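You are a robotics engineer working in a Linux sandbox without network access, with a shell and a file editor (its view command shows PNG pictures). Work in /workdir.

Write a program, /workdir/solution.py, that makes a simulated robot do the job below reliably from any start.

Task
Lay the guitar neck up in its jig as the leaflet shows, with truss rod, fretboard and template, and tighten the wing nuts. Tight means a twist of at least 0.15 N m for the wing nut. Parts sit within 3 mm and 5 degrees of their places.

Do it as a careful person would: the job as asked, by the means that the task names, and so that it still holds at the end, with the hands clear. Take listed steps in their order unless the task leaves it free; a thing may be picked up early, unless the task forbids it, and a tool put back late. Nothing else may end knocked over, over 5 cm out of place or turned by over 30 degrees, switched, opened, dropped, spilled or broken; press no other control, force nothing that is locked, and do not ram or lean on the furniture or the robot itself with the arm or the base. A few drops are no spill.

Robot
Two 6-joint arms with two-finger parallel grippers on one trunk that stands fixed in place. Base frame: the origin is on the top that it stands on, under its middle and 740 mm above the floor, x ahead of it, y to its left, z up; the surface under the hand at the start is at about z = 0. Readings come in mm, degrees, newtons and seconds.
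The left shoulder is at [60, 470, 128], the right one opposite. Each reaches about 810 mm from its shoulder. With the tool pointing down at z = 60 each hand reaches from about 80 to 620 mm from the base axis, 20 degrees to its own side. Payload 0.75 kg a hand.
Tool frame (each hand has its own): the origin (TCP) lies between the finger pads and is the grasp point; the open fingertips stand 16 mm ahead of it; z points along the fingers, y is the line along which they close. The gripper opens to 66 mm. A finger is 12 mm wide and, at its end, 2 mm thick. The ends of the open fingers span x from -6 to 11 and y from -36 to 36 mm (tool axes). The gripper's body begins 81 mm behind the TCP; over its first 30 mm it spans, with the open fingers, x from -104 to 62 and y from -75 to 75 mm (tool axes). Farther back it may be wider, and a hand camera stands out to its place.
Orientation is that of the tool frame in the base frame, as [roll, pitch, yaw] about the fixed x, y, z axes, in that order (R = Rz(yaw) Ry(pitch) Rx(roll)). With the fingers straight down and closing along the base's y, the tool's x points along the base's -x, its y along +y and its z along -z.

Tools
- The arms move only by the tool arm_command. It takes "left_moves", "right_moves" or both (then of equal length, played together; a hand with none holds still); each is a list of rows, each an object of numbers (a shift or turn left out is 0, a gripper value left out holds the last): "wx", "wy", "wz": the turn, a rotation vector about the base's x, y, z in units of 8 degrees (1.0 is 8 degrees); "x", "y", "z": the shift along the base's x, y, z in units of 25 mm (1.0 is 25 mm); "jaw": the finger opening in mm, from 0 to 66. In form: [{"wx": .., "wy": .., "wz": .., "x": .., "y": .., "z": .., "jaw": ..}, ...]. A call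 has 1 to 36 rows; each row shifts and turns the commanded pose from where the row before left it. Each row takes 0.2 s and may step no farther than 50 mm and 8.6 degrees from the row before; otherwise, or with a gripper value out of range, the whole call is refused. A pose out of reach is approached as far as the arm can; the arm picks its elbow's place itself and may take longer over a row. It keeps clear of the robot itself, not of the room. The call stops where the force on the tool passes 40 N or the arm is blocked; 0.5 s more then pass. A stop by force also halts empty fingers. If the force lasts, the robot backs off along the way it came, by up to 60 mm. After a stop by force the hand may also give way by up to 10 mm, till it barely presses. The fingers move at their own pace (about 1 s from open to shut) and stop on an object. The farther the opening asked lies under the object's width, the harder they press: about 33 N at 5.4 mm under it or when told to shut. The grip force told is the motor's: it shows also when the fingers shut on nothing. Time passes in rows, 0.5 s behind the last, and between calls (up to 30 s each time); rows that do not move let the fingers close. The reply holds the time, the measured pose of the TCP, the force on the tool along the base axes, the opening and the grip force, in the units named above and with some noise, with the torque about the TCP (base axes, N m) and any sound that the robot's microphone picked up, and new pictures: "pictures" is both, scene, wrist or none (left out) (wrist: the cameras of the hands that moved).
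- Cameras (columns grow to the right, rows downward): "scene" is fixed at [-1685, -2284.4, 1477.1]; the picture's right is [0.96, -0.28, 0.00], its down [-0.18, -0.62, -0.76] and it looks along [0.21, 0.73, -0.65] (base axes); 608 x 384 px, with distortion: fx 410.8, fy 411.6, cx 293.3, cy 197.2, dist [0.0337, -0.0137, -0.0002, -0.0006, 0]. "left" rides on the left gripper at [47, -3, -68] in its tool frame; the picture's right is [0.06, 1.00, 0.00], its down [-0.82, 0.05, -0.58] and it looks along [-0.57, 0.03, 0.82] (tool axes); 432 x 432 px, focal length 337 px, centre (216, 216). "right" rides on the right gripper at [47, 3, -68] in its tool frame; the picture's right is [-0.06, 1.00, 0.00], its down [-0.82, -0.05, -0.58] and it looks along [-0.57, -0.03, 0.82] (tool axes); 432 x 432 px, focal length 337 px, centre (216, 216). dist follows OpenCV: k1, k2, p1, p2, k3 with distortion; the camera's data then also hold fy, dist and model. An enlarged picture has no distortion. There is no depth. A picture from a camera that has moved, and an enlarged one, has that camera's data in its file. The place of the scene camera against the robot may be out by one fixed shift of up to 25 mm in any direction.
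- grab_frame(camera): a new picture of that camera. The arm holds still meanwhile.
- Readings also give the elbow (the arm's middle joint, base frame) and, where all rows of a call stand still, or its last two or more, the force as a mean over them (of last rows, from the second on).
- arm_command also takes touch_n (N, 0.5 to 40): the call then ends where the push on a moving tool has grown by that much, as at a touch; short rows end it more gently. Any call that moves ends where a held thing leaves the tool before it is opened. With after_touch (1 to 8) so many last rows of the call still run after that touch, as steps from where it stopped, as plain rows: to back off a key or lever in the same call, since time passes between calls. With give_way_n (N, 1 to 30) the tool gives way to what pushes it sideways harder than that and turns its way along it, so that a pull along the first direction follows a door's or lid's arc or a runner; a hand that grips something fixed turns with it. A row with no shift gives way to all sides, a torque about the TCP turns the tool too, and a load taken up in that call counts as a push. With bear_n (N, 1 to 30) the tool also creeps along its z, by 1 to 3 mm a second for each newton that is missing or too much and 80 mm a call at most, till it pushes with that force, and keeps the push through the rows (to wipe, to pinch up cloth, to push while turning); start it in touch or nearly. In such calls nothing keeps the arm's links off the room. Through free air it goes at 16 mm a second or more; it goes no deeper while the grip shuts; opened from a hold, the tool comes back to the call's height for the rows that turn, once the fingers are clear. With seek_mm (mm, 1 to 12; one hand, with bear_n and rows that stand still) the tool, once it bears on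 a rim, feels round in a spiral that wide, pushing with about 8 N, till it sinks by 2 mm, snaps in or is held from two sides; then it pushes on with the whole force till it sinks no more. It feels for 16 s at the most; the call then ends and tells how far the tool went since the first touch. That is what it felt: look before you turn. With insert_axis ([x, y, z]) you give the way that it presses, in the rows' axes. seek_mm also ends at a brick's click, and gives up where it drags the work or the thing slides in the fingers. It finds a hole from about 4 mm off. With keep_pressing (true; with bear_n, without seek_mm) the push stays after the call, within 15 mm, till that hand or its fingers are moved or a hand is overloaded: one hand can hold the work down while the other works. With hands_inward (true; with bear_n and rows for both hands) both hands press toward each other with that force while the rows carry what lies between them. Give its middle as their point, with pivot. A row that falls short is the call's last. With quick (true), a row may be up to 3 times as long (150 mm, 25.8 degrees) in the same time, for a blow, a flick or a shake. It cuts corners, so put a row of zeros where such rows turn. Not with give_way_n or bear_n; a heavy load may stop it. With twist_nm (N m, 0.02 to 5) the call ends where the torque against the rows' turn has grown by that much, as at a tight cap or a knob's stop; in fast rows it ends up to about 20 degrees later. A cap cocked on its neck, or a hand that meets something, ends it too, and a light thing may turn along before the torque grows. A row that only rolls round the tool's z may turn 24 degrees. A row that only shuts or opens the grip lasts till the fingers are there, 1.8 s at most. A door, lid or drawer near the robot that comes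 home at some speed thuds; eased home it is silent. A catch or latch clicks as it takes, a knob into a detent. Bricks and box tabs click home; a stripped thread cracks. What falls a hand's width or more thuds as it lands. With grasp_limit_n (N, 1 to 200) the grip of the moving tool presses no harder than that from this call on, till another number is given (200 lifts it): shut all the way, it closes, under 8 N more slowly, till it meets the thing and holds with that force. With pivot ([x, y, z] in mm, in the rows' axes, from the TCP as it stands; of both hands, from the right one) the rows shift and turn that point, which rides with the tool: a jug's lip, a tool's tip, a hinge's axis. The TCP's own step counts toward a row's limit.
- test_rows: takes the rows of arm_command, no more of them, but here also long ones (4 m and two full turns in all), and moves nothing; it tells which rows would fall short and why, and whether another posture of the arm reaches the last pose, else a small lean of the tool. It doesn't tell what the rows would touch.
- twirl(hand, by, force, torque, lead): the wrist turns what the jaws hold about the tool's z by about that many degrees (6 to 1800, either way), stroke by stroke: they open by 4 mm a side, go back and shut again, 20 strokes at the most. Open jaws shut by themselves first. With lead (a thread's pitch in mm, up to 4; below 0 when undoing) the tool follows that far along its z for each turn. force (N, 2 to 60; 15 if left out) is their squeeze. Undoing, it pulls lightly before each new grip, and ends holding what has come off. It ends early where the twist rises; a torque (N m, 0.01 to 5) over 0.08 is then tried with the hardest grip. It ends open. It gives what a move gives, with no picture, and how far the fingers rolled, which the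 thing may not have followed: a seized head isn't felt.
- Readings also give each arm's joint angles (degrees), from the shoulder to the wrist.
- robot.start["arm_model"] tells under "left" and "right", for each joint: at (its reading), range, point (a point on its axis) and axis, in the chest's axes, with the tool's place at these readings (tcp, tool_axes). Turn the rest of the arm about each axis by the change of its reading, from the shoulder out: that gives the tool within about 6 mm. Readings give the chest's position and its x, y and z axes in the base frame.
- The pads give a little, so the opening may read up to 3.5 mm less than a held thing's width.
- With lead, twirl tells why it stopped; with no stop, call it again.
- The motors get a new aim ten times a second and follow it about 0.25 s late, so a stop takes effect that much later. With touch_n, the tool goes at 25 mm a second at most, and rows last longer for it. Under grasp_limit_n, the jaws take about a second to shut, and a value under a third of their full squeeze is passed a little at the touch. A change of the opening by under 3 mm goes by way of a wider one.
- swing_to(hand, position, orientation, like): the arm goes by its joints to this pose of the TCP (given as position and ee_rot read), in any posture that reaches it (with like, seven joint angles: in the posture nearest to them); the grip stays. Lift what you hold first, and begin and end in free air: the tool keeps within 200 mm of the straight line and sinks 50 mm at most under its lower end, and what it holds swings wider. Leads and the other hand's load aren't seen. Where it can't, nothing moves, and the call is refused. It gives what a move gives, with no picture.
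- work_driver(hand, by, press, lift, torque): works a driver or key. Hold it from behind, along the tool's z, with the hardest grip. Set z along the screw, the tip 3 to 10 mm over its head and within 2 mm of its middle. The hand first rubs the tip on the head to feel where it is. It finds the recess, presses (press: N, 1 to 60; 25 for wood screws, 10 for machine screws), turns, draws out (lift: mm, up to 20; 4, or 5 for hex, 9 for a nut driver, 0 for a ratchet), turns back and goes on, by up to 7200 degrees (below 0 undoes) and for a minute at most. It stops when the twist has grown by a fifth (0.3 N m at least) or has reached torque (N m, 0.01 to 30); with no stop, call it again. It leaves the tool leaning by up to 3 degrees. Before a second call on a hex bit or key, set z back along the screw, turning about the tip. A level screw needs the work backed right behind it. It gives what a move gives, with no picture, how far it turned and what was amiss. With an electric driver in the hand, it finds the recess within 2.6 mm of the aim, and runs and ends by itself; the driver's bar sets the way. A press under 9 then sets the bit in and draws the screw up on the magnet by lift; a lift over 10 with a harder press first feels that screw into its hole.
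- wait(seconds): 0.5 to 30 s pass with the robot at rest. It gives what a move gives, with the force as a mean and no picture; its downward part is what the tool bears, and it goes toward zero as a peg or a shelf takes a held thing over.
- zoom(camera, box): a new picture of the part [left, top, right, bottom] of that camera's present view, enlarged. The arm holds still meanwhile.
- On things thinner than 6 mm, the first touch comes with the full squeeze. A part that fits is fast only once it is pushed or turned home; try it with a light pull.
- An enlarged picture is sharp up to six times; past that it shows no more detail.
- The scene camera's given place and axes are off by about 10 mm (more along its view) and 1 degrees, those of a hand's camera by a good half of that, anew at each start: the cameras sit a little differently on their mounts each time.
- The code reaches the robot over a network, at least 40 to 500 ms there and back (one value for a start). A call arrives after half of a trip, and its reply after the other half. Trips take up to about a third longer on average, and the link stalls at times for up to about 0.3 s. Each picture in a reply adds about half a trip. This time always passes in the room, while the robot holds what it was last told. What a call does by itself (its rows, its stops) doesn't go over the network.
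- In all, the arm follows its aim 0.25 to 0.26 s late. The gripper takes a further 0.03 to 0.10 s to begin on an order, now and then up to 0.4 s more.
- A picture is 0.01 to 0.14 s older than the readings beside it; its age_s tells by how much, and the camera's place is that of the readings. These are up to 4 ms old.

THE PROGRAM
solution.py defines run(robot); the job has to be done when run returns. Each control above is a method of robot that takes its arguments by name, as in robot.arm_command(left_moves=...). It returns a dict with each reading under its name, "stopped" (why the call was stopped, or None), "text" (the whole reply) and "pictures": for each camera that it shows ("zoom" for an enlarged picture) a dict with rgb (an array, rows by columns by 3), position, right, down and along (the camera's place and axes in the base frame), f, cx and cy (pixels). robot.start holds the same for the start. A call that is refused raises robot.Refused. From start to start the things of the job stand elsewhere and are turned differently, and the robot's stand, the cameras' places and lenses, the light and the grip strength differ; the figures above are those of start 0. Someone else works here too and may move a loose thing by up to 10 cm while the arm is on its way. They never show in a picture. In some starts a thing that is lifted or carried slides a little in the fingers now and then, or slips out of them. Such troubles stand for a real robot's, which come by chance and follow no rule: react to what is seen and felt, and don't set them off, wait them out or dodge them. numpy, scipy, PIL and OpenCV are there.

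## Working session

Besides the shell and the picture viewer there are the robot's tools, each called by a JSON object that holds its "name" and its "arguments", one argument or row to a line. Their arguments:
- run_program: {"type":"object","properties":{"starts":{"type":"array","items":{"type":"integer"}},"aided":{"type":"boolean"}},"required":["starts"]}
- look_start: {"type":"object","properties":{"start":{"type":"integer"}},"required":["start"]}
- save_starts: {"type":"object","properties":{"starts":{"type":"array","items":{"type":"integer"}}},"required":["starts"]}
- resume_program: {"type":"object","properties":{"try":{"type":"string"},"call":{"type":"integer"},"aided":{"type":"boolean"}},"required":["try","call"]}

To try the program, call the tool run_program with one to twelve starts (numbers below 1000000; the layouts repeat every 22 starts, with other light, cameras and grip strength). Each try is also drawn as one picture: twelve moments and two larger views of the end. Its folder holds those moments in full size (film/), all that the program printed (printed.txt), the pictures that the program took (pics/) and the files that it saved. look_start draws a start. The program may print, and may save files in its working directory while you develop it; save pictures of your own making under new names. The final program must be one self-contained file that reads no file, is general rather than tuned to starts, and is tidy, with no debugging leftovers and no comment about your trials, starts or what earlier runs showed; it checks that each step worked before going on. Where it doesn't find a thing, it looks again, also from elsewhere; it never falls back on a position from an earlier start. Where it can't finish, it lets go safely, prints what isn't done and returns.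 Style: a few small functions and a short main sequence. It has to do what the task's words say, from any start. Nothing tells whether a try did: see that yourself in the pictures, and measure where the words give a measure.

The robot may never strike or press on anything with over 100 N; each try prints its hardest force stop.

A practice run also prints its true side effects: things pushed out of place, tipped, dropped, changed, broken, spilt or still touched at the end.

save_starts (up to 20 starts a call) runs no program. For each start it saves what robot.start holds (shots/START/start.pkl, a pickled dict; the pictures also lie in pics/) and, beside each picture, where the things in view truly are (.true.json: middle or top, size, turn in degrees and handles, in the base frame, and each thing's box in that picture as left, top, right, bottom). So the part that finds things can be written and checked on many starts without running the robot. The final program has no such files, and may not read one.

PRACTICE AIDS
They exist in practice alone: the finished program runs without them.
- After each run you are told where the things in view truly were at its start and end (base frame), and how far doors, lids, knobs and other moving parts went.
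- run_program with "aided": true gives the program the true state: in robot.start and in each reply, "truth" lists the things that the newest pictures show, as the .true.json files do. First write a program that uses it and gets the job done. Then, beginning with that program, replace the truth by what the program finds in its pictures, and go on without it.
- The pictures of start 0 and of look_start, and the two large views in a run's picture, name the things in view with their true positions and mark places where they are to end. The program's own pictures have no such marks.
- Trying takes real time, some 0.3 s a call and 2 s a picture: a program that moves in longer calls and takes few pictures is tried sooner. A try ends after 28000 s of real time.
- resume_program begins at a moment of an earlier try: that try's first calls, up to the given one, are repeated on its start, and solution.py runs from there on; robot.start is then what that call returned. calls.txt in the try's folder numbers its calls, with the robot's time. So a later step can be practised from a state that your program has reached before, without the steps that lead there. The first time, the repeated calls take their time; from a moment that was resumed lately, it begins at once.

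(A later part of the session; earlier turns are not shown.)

```bash
cd /workdir; ls; wc -l src/* dev/*.py; cat build.sh; cat src/a_geometry.py src/b_shapes.py
```

```text
__pycache__
build.sh
dev
ed.py
lk.py
mont.py
ov.py
pics
runs
shots
solution.py
src
start0
tab.py
   128 src/a_geometry.py
   233 src/b_shapes.py
   219 src/c_vision.py
   129 src/d_world.py
   191 src/e_arm.py
    91 src/f_find.py
   123 src/g_take.py
   180 src/h_place.py
    35 src/j_main.py
    65 dev/align.py
    59 dev/ba.py
    71 dev/base.py
    24 dev/data.py
   100 dev/dbg.py
    11 dev/e1.py
    49 dev/e2.py
    14 dev/e3.py
    27 dev/e4.py
    25 dev/e5.py
    25 dev/e6.py
    25 dev/e7.py
    42 dev/fake.py
    36 dev/lib.py
    16 dev/plot.py
    31 dev/shapes0.py
     1 dev/starts.py
    21 dev/sv.py
     7 dev/t1.py
    11 dev/t10.py
    13 dev/t2.py
    16 dev/t3.py
    18 dev/t4.py
    24 dev/t5.py
    12 dev/t6.py
    32 dev/t7.py
    56 dev/t8.py
    12 dev/t9.py
    12 dev/u1.py
    28 dev/u2.py
    19 dev/u3.py
    69 dev/u4.py
    16 dev/u5.py
    13 dev/u6.py
    10 dev/v1.py
    25 dev/v2.py
    15 dev/v3.py
    12 dev/v4.py
    14 dev/v5.py
    98 dev/vis.py
     4 dev/w1.py
    10 dev/w2.py
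    16 dev/w3.py
     8 dev/w4.py
     7 dev/w5.py
    27 dev/x1.py
    43 dev/x2.py
  2618 total
#!/bin/bash
# usage: build.sh [extra dev files]
cd /workdir; python3 - "$@" <<'P'
import glob,sys
parts=[open(f).read().strip('\n') for f in sorted(glob.glob('src/[a-z]_*.py'))+sys.argv[1:]]
open('solution.py','w').write('\n\n\n'.join(parts)+'\n')
P
python3 -m py_compile solution.py && wc -l solution.py
"""Lays a guitar neck up in its jig.

The hand cameras match edge models of the parts. One Kalman filter holds the places of the parts, on the bench
or in a hand, together with the errors of the arms' readings and of the cameras' mounts. Lengths are in mm.
"""
import copy
from collections import namedtuple
from itertools import islice, product

import cv2
import numpy as np
from scipy.linalg import block_diag, eigvalsh
from scipy.spatial import ConvexHull
from scipy.spatial.transform import Rotation

inv, norm = np.linalg.inv, np.linalg.norm
SIDE = {'left': 1, 'right': -1}
OTHER = {'left': 'right', 'right': 'left'}


class Trouble(Exception):
    """A step cannot be finished."""


# ---------------------------------------------------------------- poses and kinematics

def rot(axes, degrees):
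    return Rotation.from_euler(axes, degrees, degrees=True).as_matrix()


def pose(position, turn=np.eye(3)):
    T = np.eye(4)
    T[:3, :3], T[:3, 3] = turn, position
    return T


def flat(x, y, z, yaw=0):
    return pose([x, y, z], rot('z', yaw))


def raised(T, height):
    return flat(0, 0, height) @ T


def yaw_of(T):
    return np.degrees(np.arctan2(T[1, 0], T[0, 0]))


def tilt_of(T):
    return np.degrees(np.arccos(np.clip(T[2, 2], -1, 1)))


def apply(T, points):
    return np.asarray(points, float) @ T[:3, :3].T + T[:3, 3]


def moved(T, twist):
    """T shifted by twist[:3] and turned about its own origin by the rotation vector twist[3:]."""
    return pose(T[:3, 3] + twist[:3], cv2.Rodrigues(np.array(twist[3:6], float))[0] @ T[:3, :3])


def twist_to(T, start):
    return np.r_[T[:3, 3] - start[:3, 3], Rotation.from_matrix(T[:3, :3] @ start[:3, :3].T).as_rotvec()]


def lever(A, B):
    """Turns a twist about the origin of A into the same twist about the origin of B."""
    L = np.eye(6)
    L[:3, 3:] = np.cross(np.eye(3), B[:3, 3] - A[:3, 3]).T
    return L


def spread(shift, turn):
    """Standard deviations of a twist, from mm and degrees."""
    return np.r_[np.broadcast_to(shift, 3), np.radians(np.broadcast_to(turn, 3))]


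DOWN = pose([0, 0, 0], np.diag([-1., 1, -1]))
JOINTS = [0, 1, 3, 4, 5, 6]


class Chain:
    """Kinematics of one arm, in degrees."""

    def __init__(self, start, hand):
        model, chest = start['arm_model'][hand], np.array(start['chest position'])
        self.home, self.limits, self.points, axes = (np.array(model[key], float)[JOINTS]
                                                     for key in ('at', 'range', 'point', 'axis'))
        self.points += chest
        self.axes = axes / norm(axes, axis=1, keepdims=True)
        self.tool = pose(model['tcp'] + chest, Rotation.from_matrix(np.transpose(model['tool_axes'])).as_matrix())

    def forward(self, q):
        """The tool's pose and its twist per degree of each joint."""
        T, axes, points = np.eye(4), [], []
        for axis, point, angle in zip(self.axes, self.points, np.radians(q - self.home)):
            axes.append(T[:3, :3] @ axis)
            points.append(apply(T, point))
            R = cv2.Rodrigues(axis * angle)[0]
            T = T @ pose(point - R @ point, R)
        T = T @ self.tool
        return T, np.radians(np.hstack([np.cross(axes, T[:3, 3] - points), axes]).T)

    def guess(self, T):
        q = np.r_[self.home[0], 15, 90, 0, 75, 0]
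        now, then = (X[:3, 3] - 200 * X[:3, 2] - self.points[0] for X in (self.tool, T))
        q[0] += np.degrees(np.arctan2(np.cross(now, then) @ self.axes[0], now[:2] @ then[:2]))
        F, J = self.forward(q)
        q[5] = yaw_of(inv(F) @ T) * np.sign(J[3:, 5] @ F[:3, 2])
        return q

    def inverse(self, T, seed=None):
        """Joint angles for a pose, and by how many mm they miss it."""
        q = self.guess(T) if seed is None else np.array(seed, float)
        weights = np.r_[1, 1, 1, 200, 200, 200]
        for _ in range(30):
            F, J = self.forward(q)
            miss, J = twist_to(T, F) * weights, J * weights[:, None]
            if norm(miss) < .01:
                break
            step = np.linalg.solve(J.T @ J + .01 * np.eye(6), J.T @ miss)
            q += step * min(1, 20 / abs(step).max())
            q[:5] = np.clip(q[:5], *self.limits[:5].T)
        if seed is None:
            q[5] = (q[5] + 180) % 360 - 180
        return q, norm(miss)


# ---------------------------------------------------------------- what the parts look like

# Mean and spread of log(red / green), log(blue / green) and log brightness, all against the bench.
COLOURS = dict(
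    bench=([0, 0, 0], [.04, .04, .25]), wood=([.2, -.2, 0], [.035, .045, .25]),
    pine=([.255, -.31, -.05], [.035, .055, .25]), maple=([.13, -.13, .33], [.04, .05, .17]),
    red=([.62, -.05, -.15], [.17, .08, .3]), teal=([-.2, .06, .08], [.06, .04, .25]),
    blue=([-.35, .58, -.28], [.13, .17, .3]), brown=([.22, -.05, -.45], [.06, .05, .22]),
    white=([.04, .04, .42], [.04, .04, .17]), orange=([.44, -.65, -.1], [.07, .14, .3]),
    brass=([.3, -.95, -.3], [.17, .45, .7]), steel=([0, .03, 0], [.08, .12, .8]),
    black=([.03, .03, -1.5], [.1, .12, .45]))
COLOUR = {name: k for k, name in enumerate(COLOURS)}
COLOUR_MEAN, COLOUR_SPREAD = np.float32(list(COLOURS.values())).transpose(1, 0, 2)
METALS = [COLOUR['steel'], COLOUR['brass']]
RIM, CREASE, HOLE, ROUND = range(4)


def rectangle(x, y, length, width):
    return [(x + i * length / 2, y + j * width / 2) for i, j in ((-1, -1), (1, -1), (1, 1), (-1, 1))]


def circle(x, y, radius, corners=16):
    return [(x + radius * np.cos(a), y + radius * np.sin(a)) for a in np.arange(corners) * 2 * np.pi / corners]


class Shape:
    """Edge points, coloured spots and convex solids of a part. Its origin lies in its underside."""

    def __init__(self):
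        self.edges = np.zeros((0, 14))    # point, outward, tangent, way to the opposite edge, colour, kind
        self.spots = np.zeros((0, 5))     # point, colour, weight (below 0: must not have that colour)
        self.solids = []

    def line(self, a, b, outward, colour, kind=RIM, depth=(0, 0, 0)):
        a, b = np.array(a, float), np.array(b, float)
        count = max(1, int(norm(b - a) / 1.5 - .77))
        rest = np.r_[outward, (b - a) / norm(b - a), depth, COLOUR[colour], kind]
        rows = np.c_[np.linspace(a, b, count + 2)[1:-1], np.tile(rest, (count, 1))]
        self.edges = np.vstack([self.edges, rows])

    def outline(self, corners, z, colour, kind=RIM, depth=0, skip=(), frame=np.eye(3)):
        corners = np.c_[corners, np.full(len(corners), z)] @ frame.T
        for k, (a, b) in enumerate(zip(corners, np.roll(corners, -1, 0))):
            if k not in skip:
                outward = np.cross(b - a, frame[:, 2]) / norm(b - a) * (-1 if kind == HOLE else 1)
                self.line(a, b, outward, colour, kind, frame[:, 2] * depth)

    def solid(self, corners, low, high, frame=np.eye(3)):
        self.hull(np.array([(*corner, z) for corner in corners for z in (low, high)]) @ frame.T)

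    def hull(self, points):
        self.solids.append(np.unique(ConvexHull(points).equations.round(5), axis=0))

    def slab(self, corners, low, high, colour, skip=()):
        """A flat piece that is told by its upper edges."""
        self.outline(corners, high, colour, CREASE, low - high, skip)

    def lump(self, corners, low, high, colour, skip=(), frame=np.eye(3)):
        """A piece that is told by its silhouette."""
        self.outline(corners, high, colour, RIM, low - high, skip, frame)
        self.outline(corners, low, colour, RIM, high - low, skip, frame)
        self.solid(corners, low, high, frame)

    def cylinder(self, a, b, radius, colour):
        for side in (radius, -radius):
            self.line(a, b, (0, 0, 0), colour, ROUND, (side, 0, 0))

    def paint(self, points, colour, weight=1):
        self.spots = np.vstack([self.spots, [(*point, COLOUR[colour], weight) for point in points]])

    def paint_rims(self, colour, count, inside=3, outside=6, weight=1):
        """Spots just inside and outside the upper edges of that colour."""
        rows = self.edges[(self.edges[:, 12] == COLOUR[colour]) & (self.edges[:, 13] < HOLE) & (self.edges[:, 11] <= 0)]
        rows = rows[np.linspace(0, len(rows) - 1, count).astype(int)]
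        self.paint(rows[:, :3] - inside * rows[:, 3:6], colour, weight)
        self.paint(rows[:, :3] + outside * rows[:, 3:6], colour, -.7 * weight)


JIG_TOP, NECK_THICK, HEAD_THICK, BOARD_THICK, BAR_THICK, BLOCK_THICK, REST_TOP = 17.8, 21.8, 15.8, 6, 16, 18, 12
STUD_TOP, PIN_LENGTH = 74.5, 26
STUDS = [(-205, 46), (-205, -46), (-5, 46), (-5, -46)]
PIN_HOLES = [(-302.5, 16), (82.5, -14)]
PEGS = [(165.5, 0), (243.5, 10)]
NECK_X, BOARD_X, TEMPLATE_X = 2.4, -93, 229.5
INLAYS = [(199, 222, 19, -14.9), (131.35, 151.7, 19.6, -15.6), (71.1, 89.6, 20.4, -17.2), (17.6, 34, 20.9, -17.7),
          (-30.2, -15.5, 21.4, -18.2), (-92.2, -79.9, 21.9, -18.6), (-144.4, -134, 22.4, -19.5),
          (-174.3, -165.25, 22.6, -19), (-201.1, -193, 22.9, -19.4)]
TEMPLATE = [(-86, -23), (-74, -23.7), (-40, -35.8), (24, -18.6), (78.5, -1.2), (86.2, 10.6), (72, 23), (22, 24.8),
            (-28, 30.7), (-46, 34.2), (-64, 26.2), (-86, 23.2)]
WING = [(7, 2), (12, 5), (17, 13.5), (16.5, 18), (11.5, 18), (5, 10)]
HUB = (7.1, 9.9, 3.1)


def jig_shape():
    s = Shape()
    s.slab(rectangle(0, 0, 699.8, 124.4), 0, JIG_TOP - .8, 'wood')
    s.solid(rectangle(0, 0, 699.8, 124.4), 0, JIG_TOP)
    stops = [(338.5, 0, 15.6, 40), (-335.9, 0, 19.8, 40)]
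    stops += [(x, y * side, 30, width) for x, y, width in ((-290.1, 37.3, 15.5), (100, 35.4, 18.8)) for side in (1, -1)]
    for stop in stops:
        s.lump(rectangle(*stop), JIG_TOP, JIG_TOP + 8.3, 'red')
    for x, y in STUDS:
        s.cylinder((x, y, JIG_TOP + 6), (x, y, STUD_TOP - 2), 3, 'steel')
        s.outline(circle(x, y, 2.8, 10), STUD_TOP - .6, 'steel', depth=-9)
        s.outline(circle(x, y, 7), JIG_TOP + 2, 'steel', depth=-2)
    s.paint_rims('wood', 70)
    s.paint_rims('red', 30, 5, 7, 2)
    return s


def neck_shape():
    s = Shape()
    shaft = [(-327.5, -28.9), (142.5, -24.45), (142.5, 24.45), (-327.5, 28.9)]
    head = [(142.5, -24.45), (167.4, -42), (327.5, -42), (327.5, 42), (167.4, 42), (142.5, 24.45)]
    s.slab(shaft, 0, NECK_THICK, 'maple')
    s.slab(head, 0, HEAD_THICK, 'teal', skip=[5])
    s.solid(shaft, 0, NECK_THICK)
    s.solid(head, 0, HEAD_THICK)
    slot = [(-309.2, 5.3), (-282.1, 5.3), (-282.1, 3.65), (123.5, 3.65)]
    s.outline([(x, -y) for x, y in slot] + slot[::-1], NECK_THICK, 'maple', HOLE)
    for x, y in PIN_HOLES:
        s.outline(circle(x, y, 3.33), NECK_THICK, 'maple', HOLE)
    for x, y in PEGS:
        s.cylinder((x, y, HEAD_THICK + 1), (x, y, 25), 3, 'steel')
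        s.outline(circle(x, y, 3, 10), 25, 'steel', depth=-9)
    s.paint_rims('maple', 50, 5)
    s.paint_rims('teal', 30, 5)
    return s


def rod_shape():
    s = Shape()
    s.lump(rectangle(12, 0, 404, 5.6), 0, 8.6, 'blue', skip=[3])
    s.cylinder((-213, 0, 4.5), (-191, 0, 4.5), 4.4, 'brass')
    s.outline(circle(0, 4.5, 4.4), -214, 'brass', depth=24, frame=rot('xz', [90, 90]))
    s.paint_rims('blue', 60, 2.8, 9)
    s.paint([(x, 0, 8.6) for x in (-209, -202, -195)], 'bench', -5)
    s.paint([(x, 0, 8.6) for x in (-209, -202, -195, 220, 226)], 'blue', -3)
    s.paint([(x, 0, 8.6) for x in (-220, -226, 220, 226)], 'bench', 2)
    return s


def board_shape():
    s = Shape()
    corners = [(-232.5, -27), (232.5, -22.5), (232.5, 22.5), (-232.5, 27)]
    s.slab(corners, 0, BOARD_THICK, 'brown')
    s.solid(corners, 0, BOARD_THICK)
    for x, y in PIN_HOLES:
        s.outline(circle(x - BOARD_X, y, 3.32), BOARD_THICK, 'brown', HOLE)
    for start, end, base, tip in INLAYS:
        s.outline([(start, tip), (end, base), (start, base)], BOARD_THICK, 'white')
        s.paint([(start + (end - start) / 3, y, BOARD_THICK) for y in (7, 14)], 'white', 2)
    s.paint_rims('brown', 60)
    return s


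def template_shape():
    s = Shape()
    s.slab(TEMPLATE, 0, BOARD_THICK, 'white')
    s.solid(TEMPLATE, 0, BOARD_THICK)
    for x, y in ((-64, 0), (14, 10)):
        s.outline(circle(x, y, 6.4), BOARD_THICK, 'red')
        s.paint([(*p, BOARD_THICK) for p in circle(x, y, 4.7, 4)], 'red', 2)
    s.paint_rims('white', 50)
    return s


def bar_shape():
    s = Shape()
    s.slab(rectangle(0, 0, 24, 116), 0, BAR_THICK, 'orange')
    s.solid(rectangle(0, 0, 24, 116), 0, BAR_THICK)
    for y in (46, -46):
        s.outline(circle(0, y, 3.83), BAR_THICK, 'orange', HOLE)
    s.paint_rims('orange', 40, 4, 12)
    return s


def block_shape():
    s = Shape()
    s.slab(rectangle(0, 0, 32, 90), 0, BLOCK_THICK, 'pine')
    s.solid(rectangle(0, 0, 32, 90), 0, BLOCK_THICK)
    s.paint_rims('pine', 40, 4, 12)
    return s


def pin_shape():
    s = Shape()
    s.cylinder((0, 0, 1.5), (0, 0, PIN_LENGTH - 1.5), 3, 'brass')
    for z, depth in ((PIN_LENGTH - .9, -20), (.9, 20)):
        s.outline(circle(0, 0, 2.8, 24), z, 'brass', depth=depth)
    s.solid(circle(0, 0, 2.8, 8), .5, PIN_LENGTH - .5)
    s.paint([(0, 0, z) for z in range(12, 26, 2)], 'brass')
    s.paint([(*p, z) for p in circle(0, 0, 8, 6) for z in (14, 24)], 'brass', -.4)
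    return s


def nut_shape():
    s = Shape()
    radius, height, bore = HUB
    s.lump(circle(0, 0, radius), 0, height, 'steel')
    s.outline(circle(0, 0, bore), height, 'steel', HOLE)
    for yaw in (0, 180):
        s.lump(WING, -1.75, 1.75, 'steel', skip=[len(WING) - 1], frame=rot('xz', [90, yaw]))
    s.paint([(0, 0, height - 1)], 'black', 5)
    s.paint([(*p, height) for p in circle(0, 0, 5.5, 6)], 'steel', .5)
    s.paint([(x * side, 0, z) for x, z in ((10, 10), (13, 13), (14.5, 17)) for side in (1, -1)], 'steel')
    s.paint([(x, y * side, 8) for x, y in ((-14, 13), (0, 17), (14, 13)) for side in (1, -1)], 'steel', -1)
    s.paint([(26 * side, 0, 14) for side in (1, -1)], 'steel', -1)
    s.paint([(*p, 0) for p in circle(0, 0, 28, 8)], 'bench', .4)
    return s


def finger_shape(opening):
    """Both fingers in the tool's frame, with the edges that the hand's camera sees."""
    s = Shape()
    for side in (1, -1):
        ridge_tip, ridge, tip_near, tip_far, far, root = (np.array([x, (y + opening / 2) * side, z]) for x, y, z in (
            (7.4, 2.2, 17), (14.75, 17.5, -19), (6.45, 0, 17), (-2.35, 0, 17), (-19, 4.6, -29), (20, 6, -45)))
        s.line(ridge_tip, ridge, (0, 0, 1), 'black')
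        s.line(tip_far, tip_near, (0, -side, 0), 'black')
        s.line(far, tip_far, (0, -side, 0), 'black')
        s.hull([ridge_tip, 2 * ridge - ridge_tip, tip_near, tip_far, 1.4 * far - .4 * tip_far, root])
    return s


SHAPES = dict(jig=jig_shape(), neck=neck_shape(), rod=rod_shape(), board=board_shape(), template=template_shape(),
              bar=bar_shape(), block=block_shape(), pin=pin_shape(), nut=nut_shape())


def kind_of(part):
    return part.split()[0]
```

```bash
cd /workdir; cat src/c_vision.py src/d_world.py
```

```text
# ---------------------------------------------------------------- matching shapes to pictures

def log_colours(rgb):
    logs = np.log(np.float32(rgb) + 4)
    return np.dstack([logs[..., 0] - logs[..., 1], logs[..., 2] - logs[..., 1], logs.mean(-1)])


def bench_colour(images):
    """The commonest near-grey colour."""
    pixels = np.vstack([log_colours(cv2.blur(rgb, (3, 3))).reshape(-1, 3) for rgb in images])
    pixels = pixels[(pixels[:, 2] > 4.3) & (pixels[:, 2] < 5.45)]
    counts = cv2.GaussianBlur(np.histogram2d(*pixels[:, :2].T, bins=60, range=[[-.3, .3]] * 2)[0], (0, 0), 2)[:38]
    peak = np.array(np.unravel_index(counts.argmax(), counts.shape)) / 100 - .295
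    return np.float32(np.median(pixels[abs(pixels[:, :2] - peak).max(1) < .05], 0))


def misfit(seen, colours):
    """Squared distance of pixels from these colours; where the picture is burnt out the hue counts less."""
    slack = COLOUR_SPREAD[colours] + seen[..., 3:] * np.float32([.1, .03, .05])
    return (((seen[..., :3] - COLOUR_MEAN[colours]) / slack) ** 2).sum(-1)


class Picture:
    """A hand camera's picture, with the state of the arm that took it."""

    def __init__(self, data, hand, joints, opening, bench):
        self.hand, self.joints, self.fingers = hand, joints, finger_shape(opening)
        self.f, self.centre, self.size = data['f'], np.array([data['cx'], data['cy']]), len(data['rgb'])
        rgb = cv2.GaussianBlur(np.float32(data['rgb']), (0, 0), .6)
        self.colours = np.dstack([log_colours(rgb) - bench, np.clip(rgb.max(-1) / 10 - 24.2, 0, 1)])
        grey = (abs(self.colours[..., :2]).max(-1) < .04) & (abs(self.colours[..., 2]) < .5)
        if grey.mean() > .05:
            self.colours[..., 2] -= .7 * np.median(self.colours[grey, 2])
        self.maps = {}

    def project(self, points):
        return points[..., :2] / np.maximum(points[..., 2:], 1) * self.f + self.centre

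    def slopes(self, points, origin):
        """Pixels by which points move, per twist about origin."""
        shift = np.dstack([np.tile(np.eye(2), (len(points), 1, 1)), -points[:, :2] / points[:, 2:]])
        shift *= self.f / points[:, 2:, None]
        return np.dstack([shift, np.cross((points - origin)[:, None], shift)])

    def classes(self):
        """Per pixel, how much it looks like each material. Steel is told by grey detail, black by a dark dot."""
        likely = np.exp(-misfit(self.colours[..., None, :], slice(None)) / 2) / COLOUR_SPREAD.prod(1)
        likely[..., COLOUR['steel']] /= 10
        shares = likely / (likely.sum(-1, keepdims=True) + .05)
        for alike in ([COLOUR['wood'], COLOUR['pine']], [COLOUR['white'], COLOUR['maple']]):
            shares[..., alike] = shares[..., alike].sum(-1, keepdims=True)
        light = np.ascontiguousarray(self.colours[..., 2])
        detail = light - (cv2.medianBlur(np.uint8(np.clip(light * 50 + 150, 0, 255)), 41) / 50 - 3)
        grey = np.exp(-(norm(cv2.blur(self.colours[..., :2], (5, 5)), axis=-1) / .14) ** 4)
        shares[..., COLOUR['steel']] = grey * np.clip(cv2.blur(abs(detail), (3, 3)) / .15 - .3, 0, 1)
        filled = cv2.morphologyEx(light, cv2.MORPH_CLOSE, cv2.getStructuringElement(cv2.MORPH_ELLIPSE, (17, 17)))
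        shares[..., COLOUR['black']] = np.clip((filled - light) / .5 - .4, 0, 1)
        robot = cv2.morphologyEx(np.uint8(light < -.8), cv2.MORPH_OPEN, np.ones((19, 19), np.uint8))
        return np.float32((shares - .3) * (cv2.dilate(robot, np.ones((9, 9), np.uint8)) == 0)[..., None])

    def likeness(self, pixels, colours, blur=0):
        """How much the pixels look like these colours: from -0.3 to 0.7, and 0 where they cannot be seen."""
        if not self.maps:
            self.maps[0] = np.pad(self.classes(), ((1, 1), (1, 1), (0, 0)))
        if blur not in self.maps:
            self.maps = {0: self.maps[0], blur: cv2.blur(self.maps[0], (blur, blur), borderType=cv2.BORDER_REPLICATE)}
        cells = np.clip(pixels + 1, 0, self.size + 1).astype(int)
        return self.maps[blur][cells[..., 1], cells[..., 0], colours]


def hidden(points, solids):
    """Which points, in the camera's frame, lie behind a solid."""
    ends = points * (1 - 4 / norm(points, axis=1, keepdims=True))
    behind = np.zeros(len(points), bool)
    for planes in solids:
        rate = ends @ planes[:, :3].T + 1e-9
        cut = -planes[:, 3] / rate
        behind |= np.where(rate < 0, cut, 0).max(1) < np.where(rate > 0, cut, 1).min(1).clip(None, 1)
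    return behind


def visible_edges(picture, shape, T, solids):
    """The shape's edge points that show when it lies at T in the camera's frame, some 4 px apart."""
    rows = shape.edges
    point, (outward, tangent, depth) = apply(T, rows[:, :3]), (rows[:, k:k + 3] @ T[:3, :3].T for k in (3, 6, 9))
    kind, colour = rows[:, 13], rows[:, 12].astype(int)
    curved = kind == ROUND
    across = np.cross(tangent[curved], point[curved])
    outward[curved] = across / norm(across, axis=1, keepdims=True) * rows[curved, 9:10]
    point[curved] += outward[curved]
    pixel = picture.project(point)
    normal = (picture.project(point + tangent / 10) - pixel)[:, ::-1] * [1, -1]
    normal *= np.sign(((picture.project(point + outward / 10) - pixel) * normal).sum(1))[:, None]
    normal /= norm(normal, axis=1, keepdims=True) + 1e-9
    flank = ((picture.project(point + depth) - pixel) * normal).sum(1)
    shows = (flank < .7) | curved | (kind == CREASE) & (flank > 3.5)
    k = np.flatnonzero(shows & (point[:, 2] > 20) & (abs(pixel - picture.size / 2) < picture.size / 2 - 4).all(1))
    cell = np.c_[pixel[k] // 4, (np.arctan2(*normal[k].T) * 2 / np.pi + .3) % 4 // 1] @ [1, 500, 250000]
    k = k[np.unique(cell, return_index=True)[1]]
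    k = k[~hidden(point[k], solids)]
    darker = (kind == CREASE) & (flank > 1) | (kind == HOLE)
    return pixel[k], normal[k], picture.slopes(point[k], T[:3, 3]), colour[k], darker[k]


def find_edges(picture, pixel, normal, colour, darker, reach):
    """Along each normal: how well each step of colour suits the edge, and how far out it lies."""
    steps = np.arange(-reach - 3, reach + 3.01, .5)
    grid = pixel[:, None] + normal[:, None] * steps[:, None] - .5
    along = (normal[:, ::-1] * [1, -1])[:, None]
    seen = sum(cv2.remap(picture.colours, *np.float32(grid + along * k).transpose(2, 0, 1), cv2.INTER_LINEAR,
                         borderMode=cv2.BORDER_REPLICATE) for k in (-1, 0, 1)) / 3

    def at(values, shift):
        return values[:, 6 + shift:len(steps) - 6 + shift]

    strange, seen = misfit(seen, colour[:, None]), seen[..., :3]
    rgb = np.exp(seen @ np.float32([[2, -1, -1], [-1, -1, 2], [3, 3, 3]]) / 3)
    slope = norm(at(rgb, 1) - at(rgb, -1), axis=-1)
    before, after = np.roll(slope, 1, 1), np.roll(slope, -1, 1)
    contrast = norm((at(seen, 3) - at(seen, -3)) * [2, 2, 1], axis=-1)
    leaves = np.where(darker[:, None], at(seen, 4)[..., 2] < at(seen, -4)[..., 2] - .08,
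                      (at(strange, 4) > at(strange, -4) + 1.5) | np.isin(colour, METALS)[:, None])
    merit = ((slope >= before) & (slope > after) & leaves) * np.clip(contrast / .3 - .3, 0, 1)
    merit /= 1 + (np.minimum(at(strange, -4), at(strange, -6)) / 12) ** 3
    merit[:, [0, -1]] = 0
    fraction = (before - after) / 4 / np.minimum(before - 2 * slope + after, -1e-6)
    return merit, steps[6:-6] + np.clip(fraction, -.3, .3), at(seen, 0)[..., 2].max(1) < -.95


def rough_fit(picture, shape, T, prior, solids, blur):
    """The twist, drawn from the prior, that best puts the shape's spots on their colours."""
    points = apply(T, shape.spots[:, :3])
    shows = (points[:, 2] > 30) & ~hidden(points, solids)
    shows &= (abs(picture.project(points) - picture.size / 2) < .6 * picture.size).all(1)
    points, colours, weights = points[shows], shape.spots[shows, 3].astype(int), shape.spots[shows, 4]
    pixel, slopes = picture.project(points), picture.slopes(points, T[:3, 3])
    mean, cov, random = np.zeros(6), prior, np.random.default_rng(0)
    for blur in [b for b in (25, 17, 11, 7) if b <= blur] + [5, 5, 5]:
        tries = random.multivariate_normal(mean, cov, 1500, check_valid='ignore')
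        score = picture.likeness(pixel + np.tensordot(tries, slopes, (1, 2)), colours, blur) @ weights
        best = tries[np.argsort((tries @ inv(prior) * tries).sum(1) / 4 - score)[:50]]
        mean, cov = best.mean(0), np.cov(best.T) * 1.5
    return mean


def fit(picture, shape, T, prior, solids):
    """Fits a shape expected at T. Gives the information on its twist (matrix and vector) and the share of the edges
    that agree, taken in the direction where it is least; None if too little of the shape should show."""
    slopes = visible_edges(picture, shape, T, solids)[2]
    if len(slopes) < 12:
        return None
    doubt = np.sqrt(np.percentile((slopes @ prior * slopes).sum(2).max(1), 80))
    twist, reach = np.zeros(7), np.clip(2.5 * doubt + 2, 4, 44)
    if doubt > 6 and len(shape.spots):
        twist[:6], reach = rough_fit(picture, shape, T, prior, solids, doubt * 1.5), 12
    stiffness = block_diag(inv(prior), 6)       # the seventh unknown is by how many px all edges seem to swell
    for reach in np.geomspace(reach, 3, 2 + int(np.log2(reach / 3))).round():
        pixel, normal, both_ways, colour, darker = visible_edges(picture, shape, moved(T, twist), solids)
        if len(pixel) < 12:
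            return None
        merit, offset, covered = find_edges(picture, pixel, normal, colour, darker, reach)
        slopes, rows = np.c_[np.einsum('ni,nij->nj', normal, both_ways), ~darker], np.arange(len(pixel))
        offset += (slopes[:, :6] @ twist[:6])[:, None]
        for width in np.geomspace(reach / 1.5, reach / 4, 4):
            weight = merit / (1 + ((offset - (slopes @ twist)[:, None]) / width) ** 2) ** 2
            pick = weight.argmax(1)
            matrix, vector = (slopes.T * weight[rows, pick]) @ slopes, slopes.T @ (weight * offset)[rows, pick]
            twist = np.linalg.solve(matrix + stiffness, vector)
    agree = (merit[rows, pick] > .15) & (abs(offset[rows, pick] - slopes @ twist) < 1.5)
    if (agree | ~covered).sum() < 12:
        return None
    floor = 2 * np.einsum('nij,nik->jk', both_ways, both_ways) / len(pixel) + 1e-3 * np.eye(6)
    share = eigvalsh(*(slopes[k, :6].T @ slopes[k, :6] + floor for k in (agree, agree | ~covered)))[0]
    swell = matrix[:6, 6] / (matrix[6, 6] + stiffness[6, 6])
    return matrix[:6, :6] - np.outer(swell, matrix[6, :6]), vector[:6] - swell * vector[6], min(share, agree.mean() * 2)


def mosaic(views, grid, layers, blur):
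    """For each (height, colour), a map over the grid of x and y of how well it suits the sharpest picture."""
    maps, best = {layer: np.zeros(grid.shape[:2], np.float32) for layer in layers}, np.zeros(grid.shape[:2])
    for picture, camera in views:
        for k, (z, colour) in enumerate(layers):
            points = apply(inv(camera), np.dstack([grid, np.full(best.shape, z)]))
            pixels = picture.project(points)
            if k == 0:
                sharpness = picture.f * (camera[2, 3] - z) / norm(points, axis=-1) ** 3
                better = (sharpness > best) & (points[..., 2] > 30) & (picture.likeness(pixels, 0) != 0)
                best[better] = sharpness[better]
            maps[z, colour][better] = picture.likeness(pixels[better], int(colour), blur)
    return maps


def search(views, shape, height, area):
    """Where in the area (low x, low y, high x, high y) a shape may lie level at that height: a list of (score, pose),
    best first. A full match scores about 1."""
    spots, weights = shape.spots, shape.spots[:, 4] / (np.where(shape.spots[:, 4] > 0, .7, -.3) @ shape.spots[:, 4])
    radius = norm(spots[:, :2], axis=1).max()
    cell = np.clip(radius / 30, 1.5, 3.5)
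    margin = int(radius / cell) + 2
    xs, ys = (np.arange(area[k] - margin * cell, area[k + 2] + margin * cell, cell) for k in (0, 1))
    layers = [(round(height + z), colour) for z, colour in spots[:, 2:4]]
    maps = mosaic(views, np.dstack(np.meshgrid(xs, ys, indexing='ij')), sorted(set(layers)), 3)
    rows, columns = len(xs) - 2 * margin, len(ys) - 2 * margin
    best, best_yaw = np.full((rows, columns), -1.), np.zeros((rows, columns))
    for yaw in np.arange(0, 360, min(12, 130 * cell / radius)):
        score = np.zeros((rows, columns), np.float32)
        cells = np.int32(np.round(spots[:, :2] @ rot('z', yaw)[:2, :2].T / cell)) + margin
        for (i, j), layer, weight in zip(cells, layers, weights):
            cv2.scaleAdd(maps[layer][i:i + rows, j:j + columns], weight, score, score)
        best_yaw[score > best] = yaw
        best = np.maximum(best, score)
    found, apart = [], int(22 / cell)
    while len(found) < 10 and best.max() > 0:
        i, j = np.unravel_index(best.argmax(), best.shape)
        found.append((best[i, j], flat(xs[i + margin], ys[j + margin], height, best_yaw[i, j])))
        best[max(i - apart, 0):i + apart, max(j - apart, 0):j + apart] = 0
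    return found


# ---------------------------------------------------------------- where things are

OFFSET_SPREAD = np.array([.6, 1.5, 2.5, 1.5, 2, 3])      # degrees between the joints and their readings
PLAY_SPREAD = np.array([.06, .1, .15, .15, .2, .15])     # the part of that which changes with posture and load
GOOD = .35                                               # share of edges that makes a match


def given_mount(hand):
    return pose([47, -2.8 * SIDE[hand], -68], rot('xyz', [-35.07, 0, 90 - 3.41 * SIDE[hand]]))


class World:
    """A tree of frames (bench, hands, cameras, parts) with one covariance over all their errors."""

    def __init__(self, chains, joints):
        self.chains, self.joints = chains, joints
        self.value, self.parent, self.slot, self.cov = {}, {}, {}, np.zeros((0, 0))
        self.empty_spots, self.homes = [], {}       # where a search went wrong; where parts lay when first taken
        for hand in SIDE:
            self.put((hand, 'offset'), np.zeros(6), OFFSET_SPREAD)
            self.put((hand, 'play'), np.zeros(6), PLAY_SPREAD)
            self.put((hand, 'camera'), given_mount(hand), spread(5, .6), hand)

    def put(self, name, value, deviations, parent=None):
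        """Enters a thing, or forgets what was known of it."""
        if name not in self.slot:
            self.slot[name] = slice(len(self.cov), len(self.cov) + 6)
            self.cov = np.pad(self.cov, (0, 6))
        self.value[name], self.parent[name] = value, parent
        self.cov[self.slot[name]] = self.cov[:, self.slot[name]] = 0
        self.loosen(name, deviations)

    def loosen(self, name, deviations, axes=np.eye(3)):
        axes = block_diag(axes, axes)
        self.cov[self.slot[name], self.slot[name]] += axes * np.square(deviations) @ axes.T

    def snapshot(self):
        return copy.deepcopy((self.value, self.parent, self.slot, self.cov, self.joints))

    def restore(self, snapshot):
        self.value, self.parent, self.slot, self.cov, self.joints = snapshot

    def parts(self):
        return [name for name in self.value if isinstance(name, str)]

    def offsets(self, hand):
        return self.value[hand, 'offset'] + self.value[hand, 'play']

    def follow(self, hand, joints, change=0):
        """Takes new joint readings; the farther the arm went, the less of its play is still known."""
        keep, slot = np.exp(-norm(joints - self.joints[hand]) / 40 - change - .01), self.slot[hand, 'play']
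        self.joints[hand] = joints
        self.value[hand, 'play'] *= keep
        self.cov[slot] *= keep
        self.cov[:, slot] *= keep
        self.loosen((hand, 'play'), PLAY_SPREAD * np.sqrt(1 - keep ** 2))

    def frame(self, name):
        """A thing's pose in the base frame, and its twist per error of the state."""
        slopes = np.zeros((6, len(self.cov)))
        if name is None:
            return np.eye(4), slopes
        if name in SIDE:
            T, J = self.chains[name].forward(self.joints[name] + self.offsets(name))
            slopes[:, self.slot[name, 'offset']] = slopes[:, self.slot[name, 'play']] = J
            return T, slopes
        base, slopes = self.frame(self.parent[name])
        T = base @ self.value[name]
        slopes = lever(base, T) @ slopes
        slopes[:, self.slot[name]] += block_diag(base[:3, :3], base[:3, :3])
        return T, slopes

    def relative(self, name, to):
        (T, slopes), (base, base_slopes) = self.frame(name), self.frame(to)
        return inv(base) @ T, block_diag(base[:3, :3], base[:3, :3]).T @ (slopes - lever(base, T) @ base_slopes)

    def __getitem__(self, name):
        return self.frame(name)[0]

    def attach(self, name, parent):
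        """From now on the thing moves with that parent."""
        self.value[name], slopes = self.relative(name, parent)
        self.parent[name], change = parent, np.eye(len(self.cov))
        change[self.slot[name]] = slopes
        self.cov = change @ self.cov @ change.T

    def learn(self, slopes, matrix, vector):
        gain = self.cov @ slopes.T @ inv(matrix @ slopes @ self.cov @ slopes.T + np.eye(len(matrix)))
        step = gain @ vector
        self.cov -= gain @ matrix @ slopes @ self.cov
        self.cov = (self.cov + self.cov.T) / 2
        for name, value in self.value.items():
            self.value[name] = moved(value, step[self.slot[name]]) if value.ndim == 2 else value + step[self.slot[name]]

    def assume(self, name, to, T, deviations):
        """Takes it as known that a thing lies at T against another."""
        now, slopes = self.relative(name, to)
        self.learn(slopes, np.diag(deviations ** -2.), twist_to(T, now) / deviations ** 2)

    def solids(self, picture, part):
        """All that can hide a part's edges, as planes in the camera's frame; other things count a little larger."""
        camera = self[picture.hand, 'camera']
        things = [(SHAPES[kind_of(name)], name) for name in self.parts()] + [(picture.fingers, picture.hand)]
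        growth = {part: -.3, self.parent[part]: -.8}
        views = [(shape, inv(self[name]) @ camera, growth.get(name, .8)) for shape, name in things]
        return [planes @ view - [0, 0, 0, grow] for shape, view, grow in views for planes in shape.solids]

    def match(self, picture, name, shape, solids):
        """Learns from a shape in a picture. Gives the share of its edges found, or None if too few should show."""
        T, slopes = self.relative(name, (picture.hand, 'camera'))
        noise = np.diag(spread(.12, .04) ** 2)
        result = fit(picture, shape, T, slopes @ self.cov @ slopes.T + noise, solids)
        if result is None:
            return None
        matrix, vector, share = result
        if share > GOOD:
            damping = inv(np.eye(6) + matrix @ noise)
            self.learn(slopes, damping @ matrix, damping @ vector)
        return share

    def see(self, picture, parts=None):
        """Learns from all parts in a picture, the large and well-known ones first."""
        self.follow(picture.hand, picture.joints)
        parts = sorted(parts or self.parts(), key=lambda part: list(SHAPES).index(kind_of(part)))
        return {part: self.match(picture, part, SHAPES[kind_of(part)], self.solids(picture, part)) for part in parts}

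    def camera_of(self, picture):
        tool = self.chains[picture.hand].forward(picture.joints + self.value[picture.hand, 'offset'])[0]
        return tool @ self.value[picture.hand, 'camera']
```

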